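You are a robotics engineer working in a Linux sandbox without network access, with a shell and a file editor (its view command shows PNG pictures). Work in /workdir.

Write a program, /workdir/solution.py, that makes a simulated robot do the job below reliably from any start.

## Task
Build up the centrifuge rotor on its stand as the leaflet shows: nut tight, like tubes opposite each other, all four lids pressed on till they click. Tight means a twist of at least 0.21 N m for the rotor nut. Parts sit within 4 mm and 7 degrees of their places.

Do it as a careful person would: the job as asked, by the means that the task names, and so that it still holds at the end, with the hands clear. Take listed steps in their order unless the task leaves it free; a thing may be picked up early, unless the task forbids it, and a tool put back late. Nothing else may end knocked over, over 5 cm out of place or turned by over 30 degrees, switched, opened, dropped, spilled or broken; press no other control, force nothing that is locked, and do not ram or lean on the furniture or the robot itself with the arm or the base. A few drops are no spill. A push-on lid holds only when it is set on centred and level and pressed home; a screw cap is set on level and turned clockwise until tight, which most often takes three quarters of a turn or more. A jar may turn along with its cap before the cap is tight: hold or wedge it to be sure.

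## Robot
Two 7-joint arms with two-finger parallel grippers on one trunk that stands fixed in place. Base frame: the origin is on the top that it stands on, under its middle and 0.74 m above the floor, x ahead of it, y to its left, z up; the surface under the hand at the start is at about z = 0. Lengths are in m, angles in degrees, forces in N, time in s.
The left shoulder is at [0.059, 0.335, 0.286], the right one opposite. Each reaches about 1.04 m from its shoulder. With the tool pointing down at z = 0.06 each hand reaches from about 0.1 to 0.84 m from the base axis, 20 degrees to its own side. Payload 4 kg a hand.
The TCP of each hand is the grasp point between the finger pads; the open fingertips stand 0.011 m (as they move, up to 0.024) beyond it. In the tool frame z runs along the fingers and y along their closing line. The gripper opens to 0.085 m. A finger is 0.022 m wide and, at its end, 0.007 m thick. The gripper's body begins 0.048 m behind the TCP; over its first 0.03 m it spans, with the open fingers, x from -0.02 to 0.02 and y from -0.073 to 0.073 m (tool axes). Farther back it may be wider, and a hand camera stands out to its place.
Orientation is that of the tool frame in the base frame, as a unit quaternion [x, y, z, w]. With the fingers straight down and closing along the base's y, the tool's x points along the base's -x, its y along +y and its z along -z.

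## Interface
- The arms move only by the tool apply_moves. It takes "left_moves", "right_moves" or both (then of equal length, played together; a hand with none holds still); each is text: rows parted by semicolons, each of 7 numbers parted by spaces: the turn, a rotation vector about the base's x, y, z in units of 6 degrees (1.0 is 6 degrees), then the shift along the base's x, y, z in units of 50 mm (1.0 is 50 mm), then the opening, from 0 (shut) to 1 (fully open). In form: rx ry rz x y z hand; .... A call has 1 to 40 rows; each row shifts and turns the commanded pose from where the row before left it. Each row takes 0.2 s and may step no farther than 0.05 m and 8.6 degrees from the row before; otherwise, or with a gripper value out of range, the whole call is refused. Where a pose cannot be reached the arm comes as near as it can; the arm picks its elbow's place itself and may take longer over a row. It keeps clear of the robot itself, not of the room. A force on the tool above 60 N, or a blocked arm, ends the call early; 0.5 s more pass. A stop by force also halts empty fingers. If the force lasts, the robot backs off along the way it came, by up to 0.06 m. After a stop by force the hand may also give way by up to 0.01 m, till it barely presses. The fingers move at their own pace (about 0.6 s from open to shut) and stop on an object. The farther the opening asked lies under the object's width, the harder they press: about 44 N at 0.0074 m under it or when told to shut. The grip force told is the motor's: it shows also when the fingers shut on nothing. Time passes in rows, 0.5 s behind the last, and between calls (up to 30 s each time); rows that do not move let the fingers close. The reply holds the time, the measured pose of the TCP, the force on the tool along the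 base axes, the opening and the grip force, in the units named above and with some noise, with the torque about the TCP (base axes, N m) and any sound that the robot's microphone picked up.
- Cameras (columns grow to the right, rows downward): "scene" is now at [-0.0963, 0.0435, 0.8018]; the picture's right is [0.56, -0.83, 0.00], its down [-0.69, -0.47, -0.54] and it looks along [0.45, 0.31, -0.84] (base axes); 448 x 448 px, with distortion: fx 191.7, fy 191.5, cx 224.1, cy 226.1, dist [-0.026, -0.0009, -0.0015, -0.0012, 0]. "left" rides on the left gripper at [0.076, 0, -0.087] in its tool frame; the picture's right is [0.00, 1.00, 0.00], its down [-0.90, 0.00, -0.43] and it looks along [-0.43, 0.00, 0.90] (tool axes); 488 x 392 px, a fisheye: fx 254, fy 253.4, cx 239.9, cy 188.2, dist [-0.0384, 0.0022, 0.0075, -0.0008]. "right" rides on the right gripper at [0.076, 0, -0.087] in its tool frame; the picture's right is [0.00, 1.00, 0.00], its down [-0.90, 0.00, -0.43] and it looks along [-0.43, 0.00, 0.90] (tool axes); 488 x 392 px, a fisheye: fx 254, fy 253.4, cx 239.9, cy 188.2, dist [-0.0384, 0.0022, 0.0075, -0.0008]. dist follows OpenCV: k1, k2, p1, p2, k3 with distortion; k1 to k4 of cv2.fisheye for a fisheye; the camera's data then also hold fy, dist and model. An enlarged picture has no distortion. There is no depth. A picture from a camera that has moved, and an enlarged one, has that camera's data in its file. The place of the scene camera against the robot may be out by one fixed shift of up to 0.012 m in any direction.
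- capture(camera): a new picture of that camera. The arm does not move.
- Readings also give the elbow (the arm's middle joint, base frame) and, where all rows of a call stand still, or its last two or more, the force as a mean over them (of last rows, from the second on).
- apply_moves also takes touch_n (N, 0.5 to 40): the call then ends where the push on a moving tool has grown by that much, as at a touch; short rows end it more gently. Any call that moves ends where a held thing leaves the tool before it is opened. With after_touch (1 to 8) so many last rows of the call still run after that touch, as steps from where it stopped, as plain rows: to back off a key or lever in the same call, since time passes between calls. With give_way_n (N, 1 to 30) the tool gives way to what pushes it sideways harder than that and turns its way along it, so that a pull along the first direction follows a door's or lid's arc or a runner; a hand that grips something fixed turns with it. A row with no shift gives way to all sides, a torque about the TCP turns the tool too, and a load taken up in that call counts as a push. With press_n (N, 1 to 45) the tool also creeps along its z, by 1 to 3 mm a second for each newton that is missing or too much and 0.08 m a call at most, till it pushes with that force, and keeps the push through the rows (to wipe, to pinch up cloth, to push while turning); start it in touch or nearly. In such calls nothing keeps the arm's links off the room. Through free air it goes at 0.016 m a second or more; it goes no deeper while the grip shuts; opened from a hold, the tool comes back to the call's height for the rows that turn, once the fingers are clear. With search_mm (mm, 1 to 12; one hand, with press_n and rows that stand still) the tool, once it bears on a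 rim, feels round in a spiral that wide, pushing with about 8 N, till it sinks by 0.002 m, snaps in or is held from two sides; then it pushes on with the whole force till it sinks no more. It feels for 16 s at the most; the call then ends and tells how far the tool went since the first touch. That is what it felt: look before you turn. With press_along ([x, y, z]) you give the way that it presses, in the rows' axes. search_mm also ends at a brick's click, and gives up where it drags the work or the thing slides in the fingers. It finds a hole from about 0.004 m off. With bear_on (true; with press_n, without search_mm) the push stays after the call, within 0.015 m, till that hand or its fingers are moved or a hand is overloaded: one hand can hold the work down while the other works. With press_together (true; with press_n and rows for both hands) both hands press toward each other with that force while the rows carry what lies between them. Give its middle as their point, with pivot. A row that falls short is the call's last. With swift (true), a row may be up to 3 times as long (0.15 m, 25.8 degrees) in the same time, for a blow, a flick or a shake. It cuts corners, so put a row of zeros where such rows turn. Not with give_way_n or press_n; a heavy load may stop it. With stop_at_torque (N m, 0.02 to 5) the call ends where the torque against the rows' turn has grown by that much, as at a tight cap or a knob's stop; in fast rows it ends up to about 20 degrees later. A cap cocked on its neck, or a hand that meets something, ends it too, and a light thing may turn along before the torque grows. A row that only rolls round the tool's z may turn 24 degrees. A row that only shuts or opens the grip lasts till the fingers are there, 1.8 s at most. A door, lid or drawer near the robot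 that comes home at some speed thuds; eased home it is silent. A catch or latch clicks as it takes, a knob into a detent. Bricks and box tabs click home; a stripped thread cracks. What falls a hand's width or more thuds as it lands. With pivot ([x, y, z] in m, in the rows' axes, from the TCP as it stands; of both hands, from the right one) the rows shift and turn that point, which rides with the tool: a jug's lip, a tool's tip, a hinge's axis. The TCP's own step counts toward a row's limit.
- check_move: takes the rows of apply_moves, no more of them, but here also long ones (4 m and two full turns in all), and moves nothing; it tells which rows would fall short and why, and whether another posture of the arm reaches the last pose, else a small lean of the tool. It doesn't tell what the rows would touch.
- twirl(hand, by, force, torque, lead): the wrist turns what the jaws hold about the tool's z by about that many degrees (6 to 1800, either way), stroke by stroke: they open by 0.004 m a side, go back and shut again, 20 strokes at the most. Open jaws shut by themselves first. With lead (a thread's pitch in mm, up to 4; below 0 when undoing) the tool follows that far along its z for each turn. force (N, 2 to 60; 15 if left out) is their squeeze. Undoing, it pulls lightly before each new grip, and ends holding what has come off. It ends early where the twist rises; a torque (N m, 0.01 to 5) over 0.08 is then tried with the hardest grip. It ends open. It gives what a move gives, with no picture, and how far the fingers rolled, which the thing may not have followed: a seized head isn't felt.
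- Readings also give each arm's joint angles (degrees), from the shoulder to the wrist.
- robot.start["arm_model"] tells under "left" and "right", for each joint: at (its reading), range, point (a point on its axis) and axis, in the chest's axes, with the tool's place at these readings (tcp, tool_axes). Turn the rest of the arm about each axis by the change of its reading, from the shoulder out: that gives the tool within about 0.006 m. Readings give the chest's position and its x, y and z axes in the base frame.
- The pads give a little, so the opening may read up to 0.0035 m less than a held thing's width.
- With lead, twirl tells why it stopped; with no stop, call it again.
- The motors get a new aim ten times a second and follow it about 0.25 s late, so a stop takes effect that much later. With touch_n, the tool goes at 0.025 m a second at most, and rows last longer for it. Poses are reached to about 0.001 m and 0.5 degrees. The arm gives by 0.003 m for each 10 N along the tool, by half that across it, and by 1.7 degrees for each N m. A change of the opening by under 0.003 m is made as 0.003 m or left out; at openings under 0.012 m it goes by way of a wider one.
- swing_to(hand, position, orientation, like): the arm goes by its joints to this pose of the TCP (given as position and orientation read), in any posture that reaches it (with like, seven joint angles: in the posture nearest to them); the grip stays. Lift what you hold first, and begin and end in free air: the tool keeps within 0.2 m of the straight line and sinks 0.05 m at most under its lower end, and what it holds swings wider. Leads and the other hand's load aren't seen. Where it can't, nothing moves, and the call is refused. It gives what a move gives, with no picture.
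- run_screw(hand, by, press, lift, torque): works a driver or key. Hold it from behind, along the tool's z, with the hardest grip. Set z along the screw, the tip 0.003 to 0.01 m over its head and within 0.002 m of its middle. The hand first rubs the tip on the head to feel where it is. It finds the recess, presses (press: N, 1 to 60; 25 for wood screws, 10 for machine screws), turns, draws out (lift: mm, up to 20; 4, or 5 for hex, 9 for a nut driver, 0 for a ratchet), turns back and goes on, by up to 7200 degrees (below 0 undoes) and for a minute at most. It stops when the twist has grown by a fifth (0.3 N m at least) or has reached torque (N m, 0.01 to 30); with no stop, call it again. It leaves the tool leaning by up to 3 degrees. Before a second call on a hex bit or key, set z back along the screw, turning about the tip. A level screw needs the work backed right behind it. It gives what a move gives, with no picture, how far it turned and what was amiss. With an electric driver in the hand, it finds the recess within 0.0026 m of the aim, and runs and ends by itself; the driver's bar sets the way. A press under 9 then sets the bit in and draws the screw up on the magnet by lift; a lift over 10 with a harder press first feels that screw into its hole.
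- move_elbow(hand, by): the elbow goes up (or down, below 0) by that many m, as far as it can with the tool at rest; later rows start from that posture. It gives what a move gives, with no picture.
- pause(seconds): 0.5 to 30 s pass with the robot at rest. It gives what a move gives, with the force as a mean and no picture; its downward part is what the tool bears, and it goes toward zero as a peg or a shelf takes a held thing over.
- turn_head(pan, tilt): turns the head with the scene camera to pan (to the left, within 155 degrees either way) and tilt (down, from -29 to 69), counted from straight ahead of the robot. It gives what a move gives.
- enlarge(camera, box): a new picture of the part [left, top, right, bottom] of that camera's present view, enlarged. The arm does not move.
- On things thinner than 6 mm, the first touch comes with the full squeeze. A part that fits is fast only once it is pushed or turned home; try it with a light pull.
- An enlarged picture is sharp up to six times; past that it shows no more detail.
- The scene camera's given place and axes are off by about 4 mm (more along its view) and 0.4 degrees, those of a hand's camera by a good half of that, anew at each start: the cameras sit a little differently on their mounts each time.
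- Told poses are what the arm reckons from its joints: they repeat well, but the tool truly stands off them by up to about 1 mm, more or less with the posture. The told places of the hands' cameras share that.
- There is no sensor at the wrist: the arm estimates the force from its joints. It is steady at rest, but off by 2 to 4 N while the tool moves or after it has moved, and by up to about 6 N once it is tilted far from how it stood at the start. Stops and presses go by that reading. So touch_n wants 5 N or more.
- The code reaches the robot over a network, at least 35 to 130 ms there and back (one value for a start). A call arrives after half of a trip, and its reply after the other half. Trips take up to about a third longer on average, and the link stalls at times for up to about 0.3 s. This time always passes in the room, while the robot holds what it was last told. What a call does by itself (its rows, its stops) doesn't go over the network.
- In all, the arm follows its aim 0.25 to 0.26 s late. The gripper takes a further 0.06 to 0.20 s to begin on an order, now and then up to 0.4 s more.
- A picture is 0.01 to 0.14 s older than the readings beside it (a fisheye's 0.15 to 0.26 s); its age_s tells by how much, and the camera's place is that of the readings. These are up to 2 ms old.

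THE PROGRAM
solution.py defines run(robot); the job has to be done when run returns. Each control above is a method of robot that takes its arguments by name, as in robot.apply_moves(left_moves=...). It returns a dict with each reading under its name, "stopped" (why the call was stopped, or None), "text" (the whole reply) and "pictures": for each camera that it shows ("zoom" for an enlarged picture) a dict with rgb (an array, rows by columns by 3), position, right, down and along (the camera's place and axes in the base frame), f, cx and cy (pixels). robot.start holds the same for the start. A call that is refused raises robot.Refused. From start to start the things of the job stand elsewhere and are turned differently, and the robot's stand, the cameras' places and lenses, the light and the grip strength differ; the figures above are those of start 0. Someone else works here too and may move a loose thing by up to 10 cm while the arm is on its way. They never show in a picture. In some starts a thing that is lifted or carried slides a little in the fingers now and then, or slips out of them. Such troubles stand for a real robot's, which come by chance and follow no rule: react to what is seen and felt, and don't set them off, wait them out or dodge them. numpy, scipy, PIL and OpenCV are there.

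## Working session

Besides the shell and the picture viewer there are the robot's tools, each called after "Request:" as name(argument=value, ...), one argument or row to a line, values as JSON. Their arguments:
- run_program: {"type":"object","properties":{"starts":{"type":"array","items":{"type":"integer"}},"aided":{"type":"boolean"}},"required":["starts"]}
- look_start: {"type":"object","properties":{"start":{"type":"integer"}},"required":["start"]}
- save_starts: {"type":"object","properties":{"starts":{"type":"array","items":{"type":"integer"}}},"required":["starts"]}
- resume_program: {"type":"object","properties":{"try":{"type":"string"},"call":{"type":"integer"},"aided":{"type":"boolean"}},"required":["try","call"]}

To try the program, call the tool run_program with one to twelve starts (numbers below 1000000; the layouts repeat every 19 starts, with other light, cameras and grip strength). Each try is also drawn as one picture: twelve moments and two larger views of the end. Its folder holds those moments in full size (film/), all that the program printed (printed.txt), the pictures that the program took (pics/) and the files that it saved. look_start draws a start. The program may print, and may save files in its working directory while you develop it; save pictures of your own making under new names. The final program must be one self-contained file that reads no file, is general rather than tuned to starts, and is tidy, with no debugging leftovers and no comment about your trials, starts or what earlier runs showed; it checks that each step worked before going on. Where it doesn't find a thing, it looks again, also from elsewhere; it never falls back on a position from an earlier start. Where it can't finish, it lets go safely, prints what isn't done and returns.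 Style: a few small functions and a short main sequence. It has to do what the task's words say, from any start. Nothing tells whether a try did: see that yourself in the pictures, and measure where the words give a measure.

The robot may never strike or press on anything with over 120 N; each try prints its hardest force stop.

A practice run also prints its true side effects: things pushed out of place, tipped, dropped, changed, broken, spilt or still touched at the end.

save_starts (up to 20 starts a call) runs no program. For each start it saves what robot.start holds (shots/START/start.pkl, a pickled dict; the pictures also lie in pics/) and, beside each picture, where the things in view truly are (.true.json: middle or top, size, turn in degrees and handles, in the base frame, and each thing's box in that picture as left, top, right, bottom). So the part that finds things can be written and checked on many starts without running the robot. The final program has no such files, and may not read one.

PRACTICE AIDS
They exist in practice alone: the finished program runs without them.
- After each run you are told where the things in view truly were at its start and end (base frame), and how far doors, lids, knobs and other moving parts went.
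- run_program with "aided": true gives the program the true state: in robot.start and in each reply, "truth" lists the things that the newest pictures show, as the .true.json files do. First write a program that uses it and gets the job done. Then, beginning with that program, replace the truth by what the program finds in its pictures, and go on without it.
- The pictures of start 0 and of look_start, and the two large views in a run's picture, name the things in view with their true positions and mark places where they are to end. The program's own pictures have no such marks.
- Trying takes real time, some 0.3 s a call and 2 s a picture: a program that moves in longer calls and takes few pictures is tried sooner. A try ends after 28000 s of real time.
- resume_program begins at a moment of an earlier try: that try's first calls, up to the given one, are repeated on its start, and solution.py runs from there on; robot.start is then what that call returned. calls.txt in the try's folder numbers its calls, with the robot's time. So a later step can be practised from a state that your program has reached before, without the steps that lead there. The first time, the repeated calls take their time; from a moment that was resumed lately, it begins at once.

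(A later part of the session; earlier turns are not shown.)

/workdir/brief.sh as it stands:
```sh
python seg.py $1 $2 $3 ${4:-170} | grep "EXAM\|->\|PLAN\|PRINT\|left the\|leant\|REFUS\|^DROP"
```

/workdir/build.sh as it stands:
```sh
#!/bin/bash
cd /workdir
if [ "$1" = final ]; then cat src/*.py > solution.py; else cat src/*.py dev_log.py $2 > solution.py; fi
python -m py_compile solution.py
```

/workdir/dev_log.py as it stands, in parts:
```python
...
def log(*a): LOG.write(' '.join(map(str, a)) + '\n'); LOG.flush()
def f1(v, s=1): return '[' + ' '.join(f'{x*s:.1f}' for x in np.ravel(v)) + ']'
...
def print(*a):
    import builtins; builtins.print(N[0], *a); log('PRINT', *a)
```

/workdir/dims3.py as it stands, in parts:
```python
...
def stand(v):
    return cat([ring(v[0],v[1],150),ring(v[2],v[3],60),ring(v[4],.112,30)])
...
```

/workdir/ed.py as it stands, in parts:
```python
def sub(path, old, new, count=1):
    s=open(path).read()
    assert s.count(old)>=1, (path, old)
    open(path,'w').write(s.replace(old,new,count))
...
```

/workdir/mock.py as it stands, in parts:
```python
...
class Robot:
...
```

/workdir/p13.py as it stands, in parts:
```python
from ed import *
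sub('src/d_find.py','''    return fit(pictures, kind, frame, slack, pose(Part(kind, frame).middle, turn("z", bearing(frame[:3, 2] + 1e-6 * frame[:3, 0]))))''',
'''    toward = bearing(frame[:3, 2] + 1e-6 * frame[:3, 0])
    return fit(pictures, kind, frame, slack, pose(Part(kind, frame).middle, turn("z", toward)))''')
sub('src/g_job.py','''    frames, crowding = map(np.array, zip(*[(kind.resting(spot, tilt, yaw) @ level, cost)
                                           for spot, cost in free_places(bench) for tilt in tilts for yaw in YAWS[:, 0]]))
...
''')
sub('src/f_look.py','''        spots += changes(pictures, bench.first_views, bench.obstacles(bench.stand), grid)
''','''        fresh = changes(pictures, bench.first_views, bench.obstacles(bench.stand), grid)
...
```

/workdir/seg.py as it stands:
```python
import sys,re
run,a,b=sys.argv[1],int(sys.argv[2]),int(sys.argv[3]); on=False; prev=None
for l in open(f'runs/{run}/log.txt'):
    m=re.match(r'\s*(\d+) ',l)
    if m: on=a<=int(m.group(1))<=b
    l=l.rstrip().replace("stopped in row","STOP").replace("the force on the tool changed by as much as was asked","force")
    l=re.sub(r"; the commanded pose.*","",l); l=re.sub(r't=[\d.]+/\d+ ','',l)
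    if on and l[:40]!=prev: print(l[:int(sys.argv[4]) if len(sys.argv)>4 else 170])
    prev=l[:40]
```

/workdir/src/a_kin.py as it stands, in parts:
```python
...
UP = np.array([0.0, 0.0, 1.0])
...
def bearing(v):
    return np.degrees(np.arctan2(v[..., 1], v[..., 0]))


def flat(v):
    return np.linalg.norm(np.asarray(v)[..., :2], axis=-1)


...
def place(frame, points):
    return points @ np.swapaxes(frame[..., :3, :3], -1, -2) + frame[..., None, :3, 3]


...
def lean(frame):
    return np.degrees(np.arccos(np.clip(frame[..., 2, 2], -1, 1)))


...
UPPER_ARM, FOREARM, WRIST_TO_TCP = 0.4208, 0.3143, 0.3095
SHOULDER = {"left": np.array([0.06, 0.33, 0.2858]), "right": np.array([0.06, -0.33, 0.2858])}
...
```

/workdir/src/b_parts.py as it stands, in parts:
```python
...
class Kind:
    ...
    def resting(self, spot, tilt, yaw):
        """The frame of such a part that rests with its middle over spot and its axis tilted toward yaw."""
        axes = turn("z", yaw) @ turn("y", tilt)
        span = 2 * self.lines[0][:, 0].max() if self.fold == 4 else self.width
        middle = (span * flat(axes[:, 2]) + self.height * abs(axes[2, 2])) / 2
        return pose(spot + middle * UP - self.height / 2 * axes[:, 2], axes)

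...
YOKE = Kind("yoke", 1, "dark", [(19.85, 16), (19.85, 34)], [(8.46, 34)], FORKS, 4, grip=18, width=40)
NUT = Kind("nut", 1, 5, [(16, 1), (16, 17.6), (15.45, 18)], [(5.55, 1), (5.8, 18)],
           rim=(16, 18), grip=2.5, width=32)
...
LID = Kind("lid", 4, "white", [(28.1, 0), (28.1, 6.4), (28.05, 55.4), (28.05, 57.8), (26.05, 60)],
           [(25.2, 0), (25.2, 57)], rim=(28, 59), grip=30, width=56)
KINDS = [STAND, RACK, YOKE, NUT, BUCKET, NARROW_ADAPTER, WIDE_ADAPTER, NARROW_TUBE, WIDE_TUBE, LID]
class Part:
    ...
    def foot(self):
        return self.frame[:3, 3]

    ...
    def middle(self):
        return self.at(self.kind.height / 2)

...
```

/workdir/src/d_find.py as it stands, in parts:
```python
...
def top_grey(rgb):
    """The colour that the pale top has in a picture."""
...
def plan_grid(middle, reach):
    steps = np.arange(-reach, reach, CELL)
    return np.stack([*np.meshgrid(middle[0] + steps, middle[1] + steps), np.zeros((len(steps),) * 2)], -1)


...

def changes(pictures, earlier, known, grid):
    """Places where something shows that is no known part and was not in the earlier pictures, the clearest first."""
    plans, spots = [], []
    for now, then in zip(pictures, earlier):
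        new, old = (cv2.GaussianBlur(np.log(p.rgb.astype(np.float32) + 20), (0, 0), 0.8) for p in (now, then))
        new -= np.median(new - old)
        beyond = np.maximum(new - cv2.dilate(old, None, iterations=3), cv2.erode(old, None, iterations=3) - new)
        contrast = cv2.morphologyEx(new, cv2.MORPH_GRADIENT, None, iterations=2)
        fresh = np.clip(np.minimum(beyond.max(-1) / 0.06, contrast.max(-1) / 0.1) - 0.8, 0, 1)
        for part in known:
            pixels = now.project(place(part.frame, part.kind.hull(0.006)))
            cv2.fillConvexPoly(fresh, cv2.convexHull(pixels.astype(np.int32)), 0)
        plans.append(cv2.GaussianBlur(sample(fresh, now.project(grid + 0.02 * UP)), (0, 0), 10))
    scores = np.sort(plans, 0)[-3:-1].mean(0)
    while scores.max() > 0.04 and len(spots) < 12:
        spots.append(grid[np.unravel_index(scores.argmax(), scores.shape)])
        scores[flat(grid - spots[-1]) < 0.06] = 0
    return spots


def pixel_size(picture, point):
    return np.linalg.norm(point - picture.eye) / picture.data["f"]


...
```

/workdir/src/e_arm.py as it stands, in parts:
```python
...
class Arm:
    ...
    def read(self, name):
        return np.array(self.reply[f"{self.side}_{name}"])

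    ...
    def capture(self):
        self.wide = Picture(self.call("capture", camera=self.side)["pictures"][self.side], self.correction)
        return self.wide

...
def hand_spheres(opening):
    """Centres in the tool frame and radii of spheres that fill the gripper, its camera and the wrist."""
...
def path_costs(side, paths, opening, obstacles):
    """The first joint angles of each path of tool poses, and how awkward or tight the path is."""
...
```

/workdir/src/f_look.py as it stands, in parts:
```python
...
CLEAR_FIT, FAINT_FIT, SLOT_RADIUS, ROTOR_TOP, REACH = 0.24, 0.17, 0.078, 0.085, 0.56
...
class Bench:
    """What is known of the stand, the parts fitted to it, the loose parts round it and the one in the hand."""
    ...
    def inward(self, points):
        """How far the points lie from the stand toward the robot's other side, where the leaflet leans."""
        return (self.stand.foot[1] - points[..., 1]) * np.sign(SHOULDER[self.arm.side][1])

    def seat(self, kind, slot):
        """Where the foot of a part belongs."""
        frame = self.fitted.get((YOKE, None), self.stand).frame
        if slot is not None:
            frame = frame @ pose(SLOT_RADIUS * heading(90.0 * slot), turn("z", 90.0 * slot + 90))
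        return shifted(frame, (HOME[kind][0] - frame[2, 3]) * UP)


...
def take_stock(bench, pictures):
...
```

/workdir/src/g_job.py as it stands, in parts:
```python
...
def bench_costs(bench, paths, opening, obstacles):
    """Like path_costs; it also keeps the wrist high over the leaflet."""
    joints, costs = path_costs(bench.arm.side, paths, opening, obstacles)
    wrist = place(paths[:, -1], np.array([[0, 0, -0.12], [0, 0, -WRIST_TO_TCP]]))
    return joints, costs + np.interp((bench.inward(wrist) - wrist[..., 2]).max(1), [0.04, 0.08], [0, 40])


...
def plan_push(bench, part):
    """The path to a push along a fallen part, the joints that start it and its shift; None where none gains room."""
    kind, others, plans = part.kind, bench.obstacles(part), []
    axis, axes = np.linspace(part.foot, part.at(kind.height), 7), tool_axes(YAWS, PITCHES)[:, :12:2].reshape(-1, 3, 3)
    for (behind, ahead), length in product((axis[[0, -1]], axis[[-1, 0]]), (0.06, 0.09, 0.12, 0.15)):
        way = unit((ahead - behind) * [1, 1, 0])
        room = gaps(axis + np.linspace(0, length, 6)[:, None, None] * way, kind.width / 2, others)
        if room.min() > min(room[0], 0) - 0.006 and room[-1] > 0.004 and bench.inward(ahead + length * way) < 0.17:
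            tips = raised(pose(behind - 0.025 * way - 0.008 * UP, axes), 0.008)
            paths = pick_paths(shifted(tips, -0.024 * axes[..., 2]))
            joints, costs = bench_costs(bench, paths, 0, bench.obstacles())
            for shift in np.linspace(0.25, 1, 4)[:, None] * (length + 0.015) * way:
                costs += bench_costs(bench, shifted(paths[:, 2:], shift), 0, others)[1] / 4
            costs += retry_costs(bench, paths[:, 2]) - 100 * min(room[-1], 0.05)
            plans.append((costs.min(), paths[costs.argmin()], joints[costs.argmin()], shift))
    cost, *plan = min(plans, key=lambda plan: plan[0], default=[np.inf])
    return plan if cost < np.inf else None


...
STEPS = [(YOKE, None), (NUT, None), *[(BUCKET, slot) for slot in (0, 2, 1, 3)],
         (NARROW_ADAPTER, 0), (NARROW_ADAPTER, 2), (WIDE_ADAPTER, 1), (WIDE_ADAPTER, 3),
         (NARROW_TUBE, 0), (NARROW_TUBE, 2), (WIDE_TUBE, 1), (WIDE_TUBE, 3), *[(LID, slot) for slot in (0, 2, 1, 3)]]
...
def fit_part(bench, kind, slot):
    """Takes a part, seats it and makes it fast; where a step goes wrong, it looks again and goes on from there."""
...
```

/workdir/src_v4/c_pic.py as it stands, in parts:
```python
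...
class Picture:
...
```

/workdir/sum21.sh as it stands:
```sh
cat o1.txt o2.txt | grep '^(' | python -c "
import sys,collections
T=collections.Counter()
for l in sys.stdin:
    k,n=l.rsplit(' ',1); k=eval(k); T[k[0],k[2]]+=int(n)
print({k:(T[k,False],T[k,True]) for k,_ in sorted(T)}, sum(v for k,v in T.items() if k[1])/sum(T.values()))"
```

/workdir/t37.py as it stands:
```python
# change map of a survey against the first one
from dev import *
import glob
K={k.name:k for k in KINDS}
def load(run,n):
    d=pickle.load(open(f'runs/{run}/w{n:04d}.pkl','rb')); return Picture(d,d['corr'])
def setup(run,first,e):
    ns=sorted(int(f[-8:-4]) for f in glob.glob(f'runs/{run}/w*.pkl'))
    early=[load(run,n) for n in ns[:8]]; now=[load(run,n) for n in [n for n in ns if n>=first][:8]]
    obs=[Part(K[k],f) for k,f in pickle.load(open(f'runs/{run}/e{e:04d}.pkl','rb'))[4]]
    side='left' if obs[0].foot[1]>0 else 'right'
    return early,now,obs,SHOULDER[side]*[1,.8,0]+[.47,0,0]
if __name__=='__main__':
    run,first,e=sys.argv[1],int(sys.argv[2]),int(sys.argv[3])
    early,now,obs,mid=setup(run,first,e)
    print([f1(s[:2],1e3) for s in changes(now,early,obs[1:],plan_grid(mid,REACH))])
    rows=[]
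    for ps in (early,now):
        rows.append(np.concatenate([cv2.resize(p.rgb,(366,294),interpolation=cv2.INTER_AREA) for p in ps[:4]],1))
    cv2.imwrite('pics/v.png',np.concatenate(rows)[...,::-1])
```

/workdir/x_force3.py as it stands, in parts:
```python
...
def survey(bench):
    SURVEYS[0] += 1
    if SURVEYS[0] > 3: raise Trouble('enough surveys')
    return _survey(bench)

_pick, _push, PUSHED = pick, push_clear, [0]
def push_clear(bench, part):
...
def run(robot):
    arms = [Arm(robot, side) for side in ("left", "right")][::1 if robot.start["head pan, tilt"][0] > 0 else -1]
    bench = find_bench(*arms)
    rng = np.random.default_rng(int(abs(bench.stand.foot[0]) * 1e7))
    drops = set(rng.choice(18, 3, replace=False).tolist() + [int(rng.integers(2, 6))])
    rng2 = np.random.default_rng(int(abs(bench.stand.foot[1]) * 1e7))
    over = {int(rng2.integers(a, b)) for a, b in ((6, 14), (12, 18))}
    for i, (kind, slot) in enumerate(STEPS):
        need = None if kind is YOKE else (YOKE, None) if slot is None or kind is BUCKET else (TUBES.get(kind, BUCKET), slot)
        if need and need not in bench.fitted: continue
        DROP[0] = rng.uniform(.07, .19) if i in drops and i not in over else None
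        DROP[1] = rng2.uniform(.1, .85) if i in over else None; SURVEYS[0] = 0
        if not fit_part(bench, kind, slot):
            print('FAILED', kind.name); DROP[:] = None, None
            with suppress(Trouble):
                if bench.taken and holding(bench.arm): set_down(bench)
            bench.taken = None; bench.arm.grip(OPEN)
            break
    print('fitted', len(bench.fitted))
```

```bash
cd /workdir && cp -r src src_v5 && python - <<'EOF'
from ed import *
sub('src/d_find.py','len(spots) < 12','len(spots) < 40')
sub('src/f_look.py','''    def seat(self, kind, slot):''','''    def leaflet_gaps(self, centres, radii):
        """The gaps between spheres and the space beside the stand in which the leaflet leans."""
        along = (centres[..., 0] - self.stand.foot[0]) * np.sign(SHOULDER[self.arm.side][1])
        front = 0.87 * (0.155 - self.inward(centres)) + 0.5 * centres[..., 2]
        return np.max([front, centres[..., 2] - 0.28, abs(along - 0.09) - 0.25], 0) - radii

    def seat(self, kind, slot):''')
sub('src/g_job.py','''    """Like path_costs; it also keeps the wrist high over the leaflet."""
    joints, costs = path_costs(bench.arm.side, paths, opening, obstacles)
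    wrist = place(paths[:, -1], np.array([[0, 0, -0.12], [0, 0, -WRIST_TO_TCP]]))
    return joints, costs + np.interp((bench.inward(wrist) - wrist[..., 2]).max(1), [0.04, 0.08], [0, 40])
''','''    """Like path_costs; it also keeps the hand off the leaflet."""
    joints, costs = path_costs(bench.arm.side, paths, opening, obstacles)
    centres, radii = hand_spheres(opening)
    gap = bench.leaflet_gaps(place(paths, centres), radii).min((1, 2))
    return joints, costs + np.interp(gap, [-0.04, 0], [40, 0])
''')
sub('src/g_job.py','''    for (behind, ahead), length in product((axis[[0, -1]], axis[[-1, 0]]), (0.06, 0.09, 0.12, 0.15)):
''','''    heights = [-0.008] + [0.3 * kind.width] * int(part.middle[2] > ROTOR_TOP)
    for (behind, ahead), length, height in product((axis[[0, -1]], axis[[-1, 0]]), (0.06, 0.09, 0.12, 0.15), heights):
''')
sub('src/g_job.py','0.025 * way - 0.008 * UP, axes','0.025 * way + height * UP, axes')
EOF
python t37.py 034_start77 943 976; cat t21.py | head -60; cat t20.py | head -40
```

```text
['[610.0 11.5]', '[497.5 -168.5]', '[470.0 6.5]', '[435.0 -126.0]', '[585.0 -43.5]', '[742.5 21.5]', '[495.0 -48.5]', '[542.5 -208.5]', '[492.5 -108.5]', '[630.0 -123.5]', '[557.5 -118.5]', '[385.0 -296.0]', '[567.5 54.0]', '[645.0 -38.5]', '[410.0 -181.0]', '[452.5 64.0]', '[692.5 66.5]', '[745.0 -38.5]', '[585.0 549.0]', '[685.0 -98.5]', '[752.5 -151.0]', '[432.5 -41.0]', '[537.5 -6.0]', '[410.0 21.5]', '[627.5 69.0]', '[660.0 551.5]', '[705.0 -231.0]', '[590.0 -171.0]', '[680.0 -158.5]', '[467.5 134.0]', '[512.5 79.0]', '[352.5 -161.0]', '[782.5 -221.0]', '[362.5 -236.0]', '[797.5 46.5]', '[390.0 -86.0]', '[635.0 189.0]', '[770.0 -93.5]', '[480.0 -226.0]', '[637.5 -208.5]']
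from t20 import *
import copy,collections
rng=np.random.default_rng(int(sys.argv[1])); T=collections.Counter(); t0=time.time()
_take=dev.take; TAKES=[]
def take(b,parts,grips):
    r=_take(b,parts,grips)
    if r: TAKES.append(round(float(np.degrees(np.arccos(np.clip(-(np.linalg.inv(b.held))[2,2],-1,1))))))
    return r
dev.take=take
def push(b,part):
    plan=lean(part.frame)>30 and plan_push(b,part)
    if not plan: return False
    s=plan[2]; part.frame=shifted(part.frame,s-.015*unit(s)); TAKES.append('push'); return True
dev.push_clear=push; dev.lower=lambda *a:None
def fall(b,part,tilt):
    k=part.kind; obs=b.obstacles(part); sgn=np.sign(SHOULDER[b.arm.side][1])
    def gap(f):
        pts=np.concatenate([circle(k.width/2,h,16)[0] for h in np.linspace(0,k.height,7)])
        return gaps(place(f,pts)[None],0,obs+ROBOT)[0]
    for _ in range(200):
        u=rng.random(); spot=part.foot*(1-u)+b.stand.foot*u+np.r_[rng.normal(0,.06,2),0]; yaw=rng.uniform(0,360)
        if gap(k.resting(spot,tilt,yaw))<=0: continue
        d=heading(yaw+90)*.002
        for _ in range(int(rng.choice([0,30,80]))):
            if gap(k.resting(spot+d,tilt,yaw))<=0: break
            spot=spot+d
        if abs(spot[1]-b.stand.foot[1]-sgn*.09)<.22 and 0.05<spot[0]<1.0: return k.resting(spot,tilt,yaw),gap(k.resting(spot,tilt,yaw))
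while time.time()-t0<int(sys.argv[2]):
    run=rng.choice(RUNS[:4]+RUNS[8:]); r,b=bench_of(run); n=rng.integers(1,18)
    for kind,slot in STEPS[:n]:
        p=min([p for p in b.loose if p.kind is kind],key=lambda p:flat(p.foot-b.stand.foot)); b.forget(p); b.fitted[kind,slot]=Part(kind,b.seat(kind,slot))
    kind,slot=STEPS[n]; p=min([p for p in b.loose if p.kind is kind],key=lambda p:flat(p.foot-b.stand.foot))
    tilt=180. if kind not in TUBES and rng.random()<.15 else 90.
    p.frame,g=fall(b,p,tilt)
    # the fallen one is taken last
    while sum(q.kind is kind for q in b.loose)>1:
        b.forget(next(q for q in b.loose if q.kind is kind and q is not p)); b.fitted[kind,slot]=Part(kind,b.seat(kind,slot)); n+=1; kind,slot=STEPS[n]
    TAKES.clear(); t=time.time(); f0=p.frame.copy(); snap=[(q.kind.name,q.frame.copy()) for q in b.obstacles()]
    r._set(b.arm.side,pose(b.stand.foot+.31*UP,tool_axes(0.,0.)),inverse(b.arm.side,pose(b.stand.foot+.31*UP,tool_axes(0.,0.)),0,1)); b.arm.reply=r.st
    try: pick(b,kind,slot); insert(b,kind,slot); res='ok'
    except Trouble as e:
        res=str(e); near=min(b.obstacles(p),key=lambda o:gaps(place(f0,kind.hull())[None],0,[o])[0])
        print(run,kind.name,tilt,f1(Part(kind,f0).middle[:2],1e3),'yaw',round(float(bearing(f0[:3,2]))),'gap %.3f'%g,near.kind.name,'r=%.3f'%flat(Part(kind,f0).middle-b.stand.foot),TAKES,res)
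    T[kind.name,tilt,res=='ok',len(TAKES)]+=1
for k in sorted(T): print(k,T[k])
from mock import *
import os
RUNS=['014_start39','014_start44','014_start46','014_start50','018_start51','018_start52','018_start53','018_start54']+[f'025_start{s}' for s in range(57,65)]
def bench_of(run):
    s=int(run.split('start')[1])%19; r=Robot(s); side='right' if s in (6,11,16) else 'left'; b=Bench(Arm(r,side))
    if not os.path.exists(f'stock_{run}.pkl'):
        take_stock(b,[L(f) for f in sorted(glob.glob(f'runs/{run}/w*.pkl'))[:8]])
        pickle.dump([(p.kind.name,p.frame) for p in b.obstacles()],open(f'stock_{run}.pkl','wb'))
    K={k.name:k for k in KINDS}; parts=[Part(K[n],f) for n,f in pickle.load(open(f'stock_{run}.pkl','rb'))]
    b.stand,b.loose=parts[0],parts[1:]; b.places=[(p.foot+q.foot)*[.5,.5,0] for i,p in enumerate(b.loose) for q in b.loose[i:]]
    return r,b
dev.lower=lambda *a:None
dev.inspect=lambda bench,seat: seat
if __name__=='__main__':
  for run in [RUNS[int(a)] for a in sys.argv[1:]]:
    r,b=bench_of(run); print(run)
    for kind,slot in STEPS:
        t=time.time(); n=len(r.calls); pick(b,kind,slot); part=b.taken; c=r.calls[n:]; T=b.arm.tool; n=len(r.calls)
        lift=c[-1]; insert(b,kind,slot); sw=[x[0] for x in r.calls[n:]]
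        b.fitted[kind,slot]=Part(kind,b.aim.frame)
        print(f'  {kind.name:15s} {slot} from {f1(part.foot[:2],1e3)} pitch {np.degrees(np.arcsin(T[2,0])):.0f} swings {sum(x[0]=="swing" for x in c)} lift {dev.LIFTS[-1]:.3f} leg {dev.LEG[-1]:.2f} rows {lift[1]} {"SWING" if "swing" in sw else "straight"} {time.time()-t:.1f}s')
```

```bash
cd /workdir && cat > t40.py <<'EOF'
from t37 import *
import inspect as I
src=open('src/d_find.py').read(); src=src[src.index('def changes'):src.index('def pixel_size')].replace("    while scores.max()","    return scores,plans\n    while scores.max()").replace('def changes','def changes2')
exec(src)
ims=[]
for a in sys.argv[1:]:
    run,first,e=a.split(':'); early,now,obs,mid=setup(run,int(first),int(e)); g=plan_grid(mid,REACH)
    sc,plans=changes2(now,early,obs[1:],g)
    i=flat(g-[.4675,.134,0])<.01; print(sc[i].max(),[round(float(p[i].max()),2) for p in plans])
    ims.append(cv2.applyColorMap(np.clip(sc/.2*255,0,255).astype(np.uint8),cv2.COLORMAP_JET)[::-1])
cv2.imwrite('pics/v.png',np.concatenate(ims,1))
EOF
python t40.py 034_start77:943:976
```

```text
0.2063694 [0.27, 0.17, 0.23, 0.11, 0.0, 0.01, 0.12, 0.21]
```

View /workdir/pics/v.png

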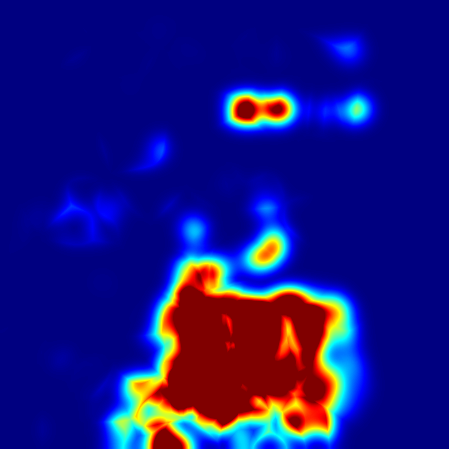

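```bash
cd /workdir && cat > t41.py <<'EOF'
from t20 import *
K={k.name:k for k in KINDS}
spot,ds,wide,missing,obs=pickle.load(open('runs/034_start76/e1225.pkl','rb'))
r=Robot(0); b=Bench(Arm(r,'left')); parts=[Part(K[k],f) for k,f in obs]; b.stand=parts[0]
on=[p for p in parts[1:] if p.foot[2]>.008 and flat(p.foot-b.stand.foot)<.1]
b.fitted={(p.kind,None if p.kind in (YOKE,NUT) else i):p for i,p in enumerate(on)}; b.loose=[p for p in parts[1:] if p not in on]
f=LID.resting(np.array([.6218,.3516,.0768]),90.,48.); p=Part(LID,f); b.loose.append(p); print(f1(p.middle,1e3))
t=time.time(); pl=plan_push(b,p); print(time.time()-t)
if pl: print(f1(pl[0][2][:3,3],1e3),bearing(pl[0][2][:3,0]),180-lean(pl[0][2]),f1(pl[2],1e3))
EOF
python t41.py; (python t20.py 0 2 > o1.txt &  python t20.py 9 > o2.txt; wait); cut -c1-110 o1.txt o2.txt | awk '{print $1,$2,$3,$7,$8,$9,$NF}' | column -c 200
```

```text
[621.8 351.6 104.8]
0.5210022926330566
[585.0 310.7 145.6] -19.999999999999993 0.0 [110.4 122.6 0.0]bash: column: command not found
```

```bash
cd /workdir && cat o1.txt o2.txt | cut -c1-110 | awk '{printf "%s %s p%s %s | ", $1,$2,$(NF-10),$(NF-1)} END {print ""}'; (python t21.py 1 200 > o1.txt &  python t21.py 2 200 > o2.txt; wait); bash sum21.sh
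```

```text
{'bucket': (2, 106), 'lid': (1, 73), 'narrow adapter': (0, 42), 'narrow tube': (5, 45), 'nut': (3, 17), 'wide adapter': (1, 45), 'wide tube': (1, 42)} 0.9660574412532638awk: cmd. line:1: (FILENAME=- FNR=1) fatal: attempt to access field -9
```

```bash
cd /workdir && grep -h "gap" o1.txt o2.txt | cut -c1-170; (python t20.py 0 2 > o1.txt &  python t20.py 9 > o2.txt; wait); cat o1.txt o2.txt | awk 'NF>5{printf "%s%s p%s %s | ", substr($1,1,3),$2,$(NF-11),substr($(NF-1),1,2)} NF<=5{print ""; print} END {print ""}'
```

```text
014_start50 nut 90.0 [572.0 486.9] yaw 133 gap 0.001 bucket r=0.202 [0, 105, 112, 112, 112, 112, 112, 112, 112] no nut can be taken
014_start50 narrow tube 90.0 [472.6 301.4] yaw 64 gap 0.000 stand r=0.128 [] no narrow tube can be taken
014_start50 narrow tube 90.0 [522.4 187.7] yaw -31 gap 0.004 stand r=0.126 [] no narrow tube can be taken
025_start63 narrow tube 90.0 [565.8 -68.3] yaw 112 gap 0.001 stand r=0.122 [7] no narrow tube can be taken
014_start39 bucket 90.0 [400.3 304.3] yaw -139 gap 0.001 stand r=0.147 [] no bucket can be taken
025_start64 wide adapter 180.0 [733.1 259.9] yaw 165 gap 0.001 stand r=0.133 [15] no wide adapter can be taken
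025_start60 bucket 90.0 [605.7 444.6] yaw 145 gap 0.001 stand r=0.148 [0, 7, 0] no bucket can be taken
025_start57 wide tube 90.0 [381.9 318.9] yaw -180 gap 0.002 rack r=0.208 [] no wide tube can be taken
025_start61 nut 90.0 [861.0 534.8] yaw -10 gap 0.014 nut r=0.355 [30, 23, 120, 120, 120, 120, 120, 120, 120] no nut can be taken
025_start60 lid 90.0 [477.6 335.7] yaw -119 gap 0.001 stand r=0.136 [] no lid can be taken
025_start61 narrow tube 90.0 [491.6 363.7] yaw -129 gap 0.000 stand r=0.122 [0] no narrow tube can be taken
014_start46 nut 90.0 [480.7 267.4] yaw -99 gap 0.001 stand r=0.129 [] no nut can be taken
025_start63 narrow tube 90.0 [562.9 -58.5] yaw 115 gap 0.003 stand r=0.124 [7] no narrow tube can be taken

014_start39
yokNone ppitch st | nutNone ppitch st | buc0 ppitch st | buc2 ppitch st | buc1 ppitch SW | buc3 ppitch st | naradapter ppitch st | naradapter ppitch st | widadapter ppitch st | widadapter ppitch st | nartube ppitch st | nartube ppitch st | widtube ppitch st | widtube ppitch st | lid0 ppitch st | lid2 ppitch st | lid1 ppitch st | lid3 ppitch st | 
014_start46
yokNone ppitch st | nutNone ppitch st | buc0 ppitch st | buc2 ppitch st | buc1 ppitch SW | buc3 ppitch SW | naradapter ppitch st | naradapter ppitch st | widadapter ppitch st | widadapter ppitch st | nartube ppitch st | nartube ppitch st | widtube ppitch st | widtube ppitch st | lid0 ppitch st | lid2 ppitch st | lid1 ppitch st | lid3 ppitch SW | 
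025_start58
yokNone ppitch st | nutNone ppitch st | buc0 ppitch st | buc2 ppitch st | buc1 ppitch SW | buc3 ppitch st | naradapter ppitch st | naradapter ppitch st | widadapter ppitch st | widadapter ppitch st | nartube ppitch st | nartube ppitch st | widtube ppitch st | widtube ppitch st | lid0 ppitch st | lid2 ppitch st | lid1 ppitch st | lid3 ppitch st | 
```

```bash
cd /workdir && cat > x_resume.py <<'EOF'

import glob
def restore(robot, run, e, side):
    K = {k.name: k for k in KINDS}; root = f'/workdir/runs/{run}/'
    spot, ds, wide, missing, obs = pickle.load(open(root + f'e{e:04d}.pkl', 'rb'))
    st = dict(robot.start); st['pictures'] = {**st.get('pictures', {}), **robot.capture(camera=side)['pictures']}; robot.start = st
    arm = Arm(robot, side); arm.correction = wide['corr']; b = Bench(arm)
    parts = [Part(K[k], f) for k, f in obs]; b.stand = parts[0]
    on = [p for p in parts[1:] if p.foot[2] > .008 and flat(p.foot - b.stand.foot) < .1]
    for p in on:
        if p.kind in (YOKE, NUT): b.fitted[p.kind, None] = p
    for p in on:
        if p.kind not in (YOKE, NUT): b.fitted[p.kind, min(range(4), key=lambda s: flat(b.seat(p.kind, s)[:3, 3] - p.foot))] = p
    b.loose = [p for p in parts[1:] if p not in on]
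    ds = [pickle.load(open(f, 'rb')) for f in sorted(glob.glob(root + 'w*.pkl'))[:8]]; b.first_views = [Picture(d) for d in ds]
    f = Bench(arm); QUIET[0] = True; take_stock(f, [Picture(d, arm.correction) for d in ds]); QUIET[0] = False
    b.places = [(p.foot + q.foot) * [0.5, 0.5, 0] for p, q in combinations_with_replacement(f.loose, 2)]
    b.grey = np.median([top_grey(p.rgb) for p in b.first_views], 0)
    return b
def run(robot):
    b = restore(robot, *RESUME)
    survey(b)
    for step in [s for s in STEPS if s not in b.fitted][:NSTEPS]:
        if not fit_part(b, *step): print('FAILED'); break
    print('fitted', len(b.fitted))
EOF
cat x_resume.py > x_tmp.py; echo "RESUME=('034_start76',1225,'left'); NSTEPS=3" >> x_tmp.py; ./build.sh dev x_tmp.py; sed -n '1180,1190p' runs/034_start76/calls.txt | cut -c1-100
```

```text
1180 2855.2 s apply_moves
1181 2856.4 s apply_moves
1182 2857.6 s apply_moves
1183 2858.9 s apply_moves
1184 2860.1 s apply_moves
1185 2863.8 s swing_to
1186 2864.9 s pause
1187 2865.0 s capture
1188 2868.1 s swing_to
1189 2869.2 s pause
1190 2869.2 s capture
```

Request:
resume_program(
  try="034_start76",
  call=1184,
  aided=true,
)

```text
start 76: the program ran to its end; ended at 3093 s after 99 calls; force stops 0; side effects: none; picture: runs/035_start76/film.png
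truly, at the start (base frame, m): rotor stand middle [0.587, 0.311, 0.056], turned -178.0 degrees; rotor yoke middle [0.838, 0.263, 0.017], turned -175.0 degrees; rotor bucket middle [0.416, 0.378, 0.04], turned 17.0 degrees; wide tube adapter middle [0.562, 0.469, 0.044], turned -102.0 degrees; wide harvest tube middle [0.429, 0.217, 0.063], turned 180.0 degrees; rotor bucket middle [0.476, 0.496, 0.04], turned 157.0 degrees; narrow tube adapter middle [0.99, 0.448, 0.044], turned 66.0 degrees; narrow harvest tube middle [0.429, 0.273, 0.063], turned 180.0 degrees; rotor bucket middle [0.226, 0.517, 0.04], turned 97.0 degrees; wide tube adapter middle [0.748, 0.439, 0.044], turned -115.0 degrees; wide harvest tube middle [0.266, 0.324, 0.058], turned -169.0 degrees; rotor bucket middle [0.272, 0.175, 0.04], turned -150.0 degrees; narrow tube adapter middle [0.713, 0.568, 0.044], turned -13.0 degrees; narrow harvest tube middle [0.365, 0.273, 0.063], turned 180.0 degrees; rotor nut middle [0.337, 0.562, 0.009], turned -123.0 degrees; bucket lid middle [0.581, 0.548, 0.03], turned 4.0 degrees
truly, at the end (base frame, m): rotor stand middle [0.587, 0.311, 0.056], turned -178.0 degrees; rotor yoke middle [0.587, 0.31, 0.078], turned -180.0 degrees; rotor bucket middle [0.509, 0.311, 0.053], turned -180.0 degrees; wide tube adapter middle [0.588, 0.233, 0.061], turned -136.0 degrees; wide harvest tube middle [0.355, 0.129, 0.016], turned -23.0 degrees; rotor bucket middle [0.588, 0.388, 0.053], turned 90.0 degrees; narrow tube adapter middle [0.665, 0.312, 0.061], turned 132.0 degrees; narrow harvest tube middle [0.45, 0.33, 0.009], turned 30.0 degrees; rotor bucket middle [0.665, 0.311, 0.053], turned 0.0 degrees; wide tube adapter middle [0.588, 0.389, 0.061], turned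 -84.0 degrees; rotor bucket middle [0.587, 0.232, 0.053], turned -90.0 degrees; narrow tube adapter middle [0.51, 0.311, 0.061], turned -32.0 degrees; narrow harvest tube middle [0.466, 0.349, 0.02], turned -50.0 degrees; rotor nut middle [0.587, 0.311, 0.104], turned 162.0 degrees; bucket lid middle [0.509, 0.311, 0.116], turned -16.0 degrees; bucket lid middle [0.665, 0.311, 0.116], turned -1.0 degrees
98 fitted 18
```

```bash
cd /workdir && bash brief.sh 035_start76 1 100 | cut -c1-200 | head -30; ls runs/035_start76/e*
```

```text
EXAMINE [636.4 311.1 0.0] ['lid']
  -> ('lid', '[623.6 350.3 105.2]', 'tilt', 91, 'yaw', 47, 0.47) 58
PLAN none [('lid', '[623.6 350.3 105.2]', 91)]
EXAMINE [726.1 459.9 0.0] ['lid']
  -> ('lid', '[807.7 488.9 32.3]', 'tilt', 6, 'yaw', 2, 0.34) 28
PLAN lid direct h=54 at [807.7 488.9 32.3] tilt 6 yaw 6 pitch 19 roll -0
PRINT fitted 18
runs/035_start76/e0037.pkl
runs/035_start76/e0056.pkl
```

View /workdir/runs/035_start76/film.png

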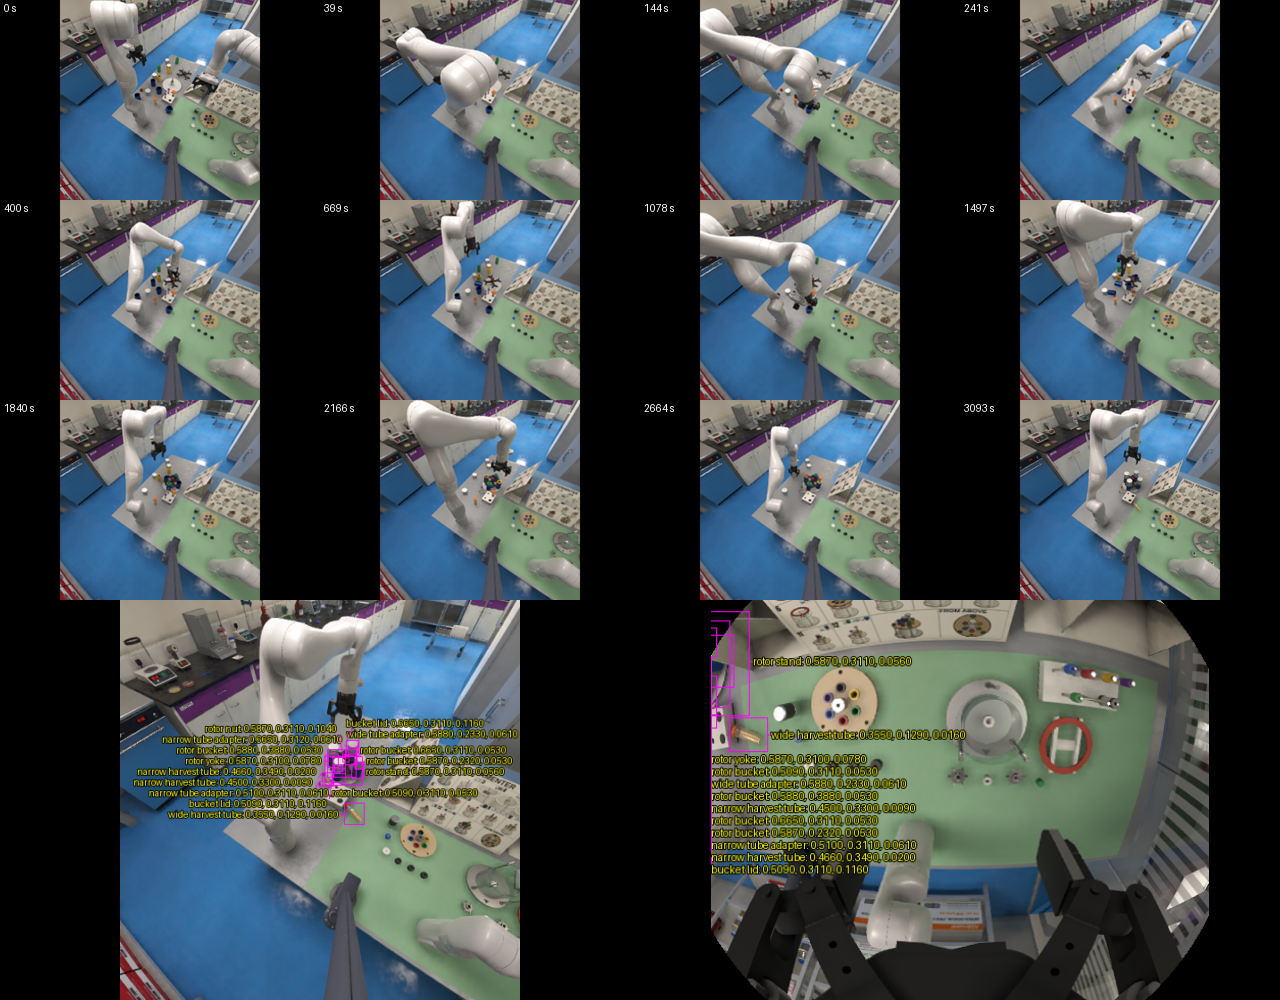

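```bash
cd /workdir && python seg.py 035_start76 37 75 150 | cut -c1-150 | head -48; python - <<'EOF'
from t37 import *
ims=[cv2.resize(load('035_start76',n).rgb,(366,294),interpolation=cv2.INTER_AREA) for n in (5,8,11,26)]
spot,ds,*_=pickle.load(open('runs/035_start76/e0056.pkl','rb'))
b=np.concatenate([cv2.resize(d['rgb'],(366,366),interpolation=cv2.INTER_AREA) for d in ds],1)
cv2.imwrite('pics/v.png',np.concatenate([np.concatenate(ims,1),b])[...,::-1])
EOF
```

```text
38 swing  p=[585.7 310.3 310.4] F=[-0.1 0.9 1.8] w=85.1 q=[1, 30, -1, 65, 0, 85, 27]
39 apply  p=[585.9 310.3 286.4] F=[0.8 1.0 1.3] w=0.0
40 apply {'touch_n': 8} p=[586.2 310.3 146.4] F=[1.6 1.2 3.2] w=0.0
41 apply {'touch_n': 15} p=[697.9 431.1 146.2] F=[1.4 0.7 1.5] w=0.0
42 apply  p=[698.7 430.8 287.3] F=[0.5 0.2 1.5] w=0.0
43 apply  p=[698.2 430.6 308.8] F=[0.8 0.3 2.2] w=0.0
44 apply  p=[698.2 430.6 308.8] F=[0.8 0.3 1.9] w=84.7
EXAMINE [726.1 459.9 0.0] ['lid']
45 swing  p=[680.0 460.5 336.2] F=[0.4 0.2 1.5] w=84.7 q=[-13, 35, 2, 54, -5, 76, 15]
48 swing  p=[625.1 460.2 324.2] F=[0.7 0.0 1.7] w=84.7 q=[-1, 31, 26, 64, -17, 78, -156]
51 swing  p=[703.2 331.4 312.2] F=[0.4 1.1 1.2] w=84.7 q=[15, 50, 4, 36, 28, 95, -90]
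54 swing  p=[713.3 449.5 339.5] F=[1.6 -0.4 1.2] w=84.7 q=[-8, 48, -1, 28, 6, 95, -31]
  -> ('lid', '[807.7 488.9 32.3]', 'tilt', 6, 'yaw', 2, 0.34) 28
PLAN lid direct h=54 at [807.7 488.9 32.3] tilt 6 yaw 6 pitch 19 roll -0
57 swing  p=[768.7 482.9 310.0] F=[0.3 1.0 1.6] w=84.7 q=[-14, 48, -2, 36, 0, 77, 6]
58 apply  p=[805.5 486.6 196.1] F=[-0.3 0.0 1.2] w=84.7
   60 fit lid score 0.31 foot [804.7 488.8 2.4] d=[-0.1 0.0 0.0][0.0 -0.0 0.0]
61 apply  p=[804.8 488.5 98.8] F=[0.8 0.7 1.8] w=68.0
62 apply {'touch_n': 8} p=[806.1 488.4 57.4] F=[0.4 1.3 2.7] w=68.0
   63 fit lid score 0.41 foot [803.6 488.7 0.5] d=[-0.9 -0.2 -2.0][0.0 -0.0 0.0]
64 apply  p=[806.1 488.5 57.9] F=[0.2 1.3 3.1] w=56.1
65 apply  p=[716.2 417.1 225.8] F=[-0.1 0.5 0.8] w=56.1
66 apply  p=[512.3 414.9 225.5] F=[0.7 0.4 1.5] w=56.1
   67 fit bucket score 0.57 foot [587.9 389.0 13.0] d=[0.4 -0.3 0.0][0.0 0.0 -0.0] truth-fit [0.1 0.0 0.0] tilt 0
   68 fit lid held score 0.42 foot [515.1 414.0 167.4] d=[1.0 -0.1 -2.7][-0.0 0.0 -0.0]
   68 fit lid held score 0.50 foot [520.0 412.3 168.6] d=[-0.0 -0.1 -1.7][-0.0 5.2 -0.0]
69 apply  p=[584.6 389.6 227.4] F=[0.4 0.9 1.8] w=56.1
70 apply {'touch_n': 10} p=[584.8 390.1 162.1] F=[1.3 0.1 0.9] w=56.1
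   71 fit lid held score 0.47 foot [587.6 388.8 104.5] d=[-0.3 0.1 -0.2][-0.0 -0.0 0.0]
   71 fit lid held score 0.48 foot [588.5 388.5 104.9] d=[-0.5 0.1 0.2][-0.0 0.8 0.0]
72 apply {'touch_n': 10} p=[584.5 390.1 154.4] F=[1.5 0.9 1.3] w=56.1
73 apply {'touch_n': 10} p=[584.3 389.9 144.7] F=[0.5 0.5 2.7] w=56.1  ["STOP 2 (left hand): force
74 apply  p=[584.2 389.9 144.6] F=[0.4 0.3 1.9] w=68.0
75 apply  p=[584.1 389.9 284.2] F=[0.2 0.9 1.4] w=68.0Traceback (most recent call last):
  File "<stdin>", line 2, in <module>
  File "/workdir/t37.py", line 6, in load
    d=pickle.load(open(f'runs/{run}/w{n:04d}.pkl','rb')); return Picture(d,d['corr'])
                  ~~~~^^^^^^^^^^^^^^^^^^^^^^^^^^^^^^^^^
FileNotFoundError: [Errno 2] No such file or directory: 'runs/035_start76/w0005.pkl'
```

View /workdir/pics/v.png

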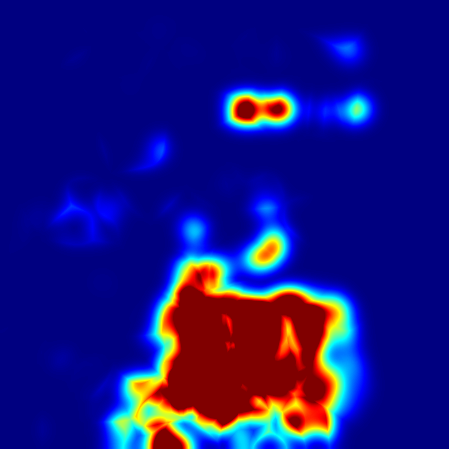

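```bash
cd /workdir && python - <<'EOF'
from t37 import *
ns=sorted(int(f[-8:-4]) for f in glob.glob('runs/035_start76/w*.pkl'))
ims=[cv2.resize(load('035_start76',n).rgb,(366,294),interpolation=cv2.INTER_AREA) for n in (ns[0],ns[1],ns[2],ns[6])]
spot,ds,*_=pickle.load(open('runs/035_start76/e0056.pkl','rb'))
b=np.concatenate([cv2.resize(d['rgb'],(366,366),interpolation=cv2.INTER_AREA) for d in ds],1)
cv2.imwrite('pics/v.png',np.concatenate([np.concatenate(ims,1),b])[...,::-1])
EOF
```

```text
(no output)
```

View /workdir/pics/v.png

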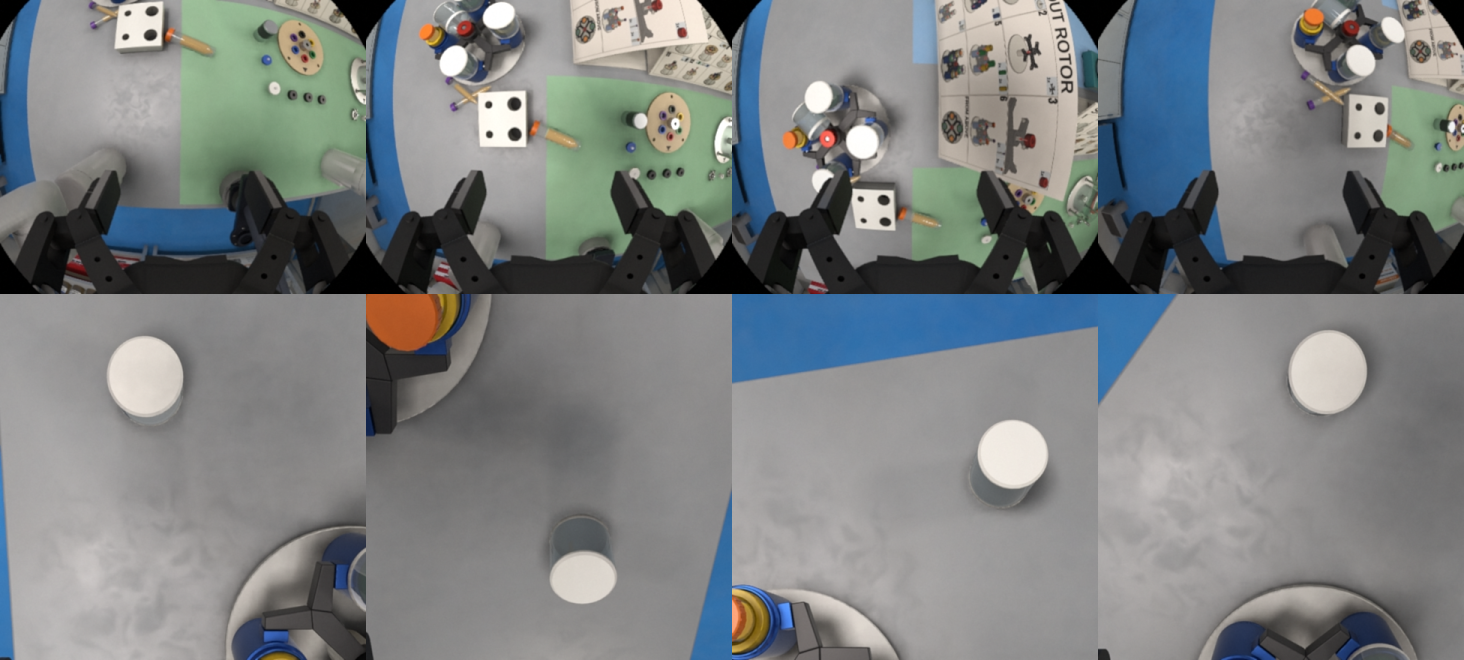

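```bash
cd /workdir && python - <<'EOF'
s=open('x_force3.py').read()
a=s.index('_pick, _push'); b=s.index('def run(robot)')
s=s[:a]+'''_push = push_clear
def push_clear(bench, part):
    log('PLAN push', part.kind.name, f1(part.middle, 1e3), 'yaw', round(bearing(part.frame[:3, 2]))); r = _push(bench, part); log('  -> pushed', r); return r

'''+s[b:]
s=s.replace("drops = set(rng.choice(18, 3, replace=False).tolist() + [int(rng.integers(2, 6))])","drops = set()")
s=s.replace("for a, b in ((6, 14), (12, 18))}","for a, b in ((0, 2), (2, 6), (6, 10), (10, 14), (14, 18))}").replace("SURVEYS[0] > 3","SURVEYS[0] > 2")
s=s.replace("rng2.uniform(.1, .85)","rng2.uniform(.0, 1.0)")
open('x_force4.py','w').write(s)
EOF
./build.sh dev x_force4.py
```

```text
(no output)
```

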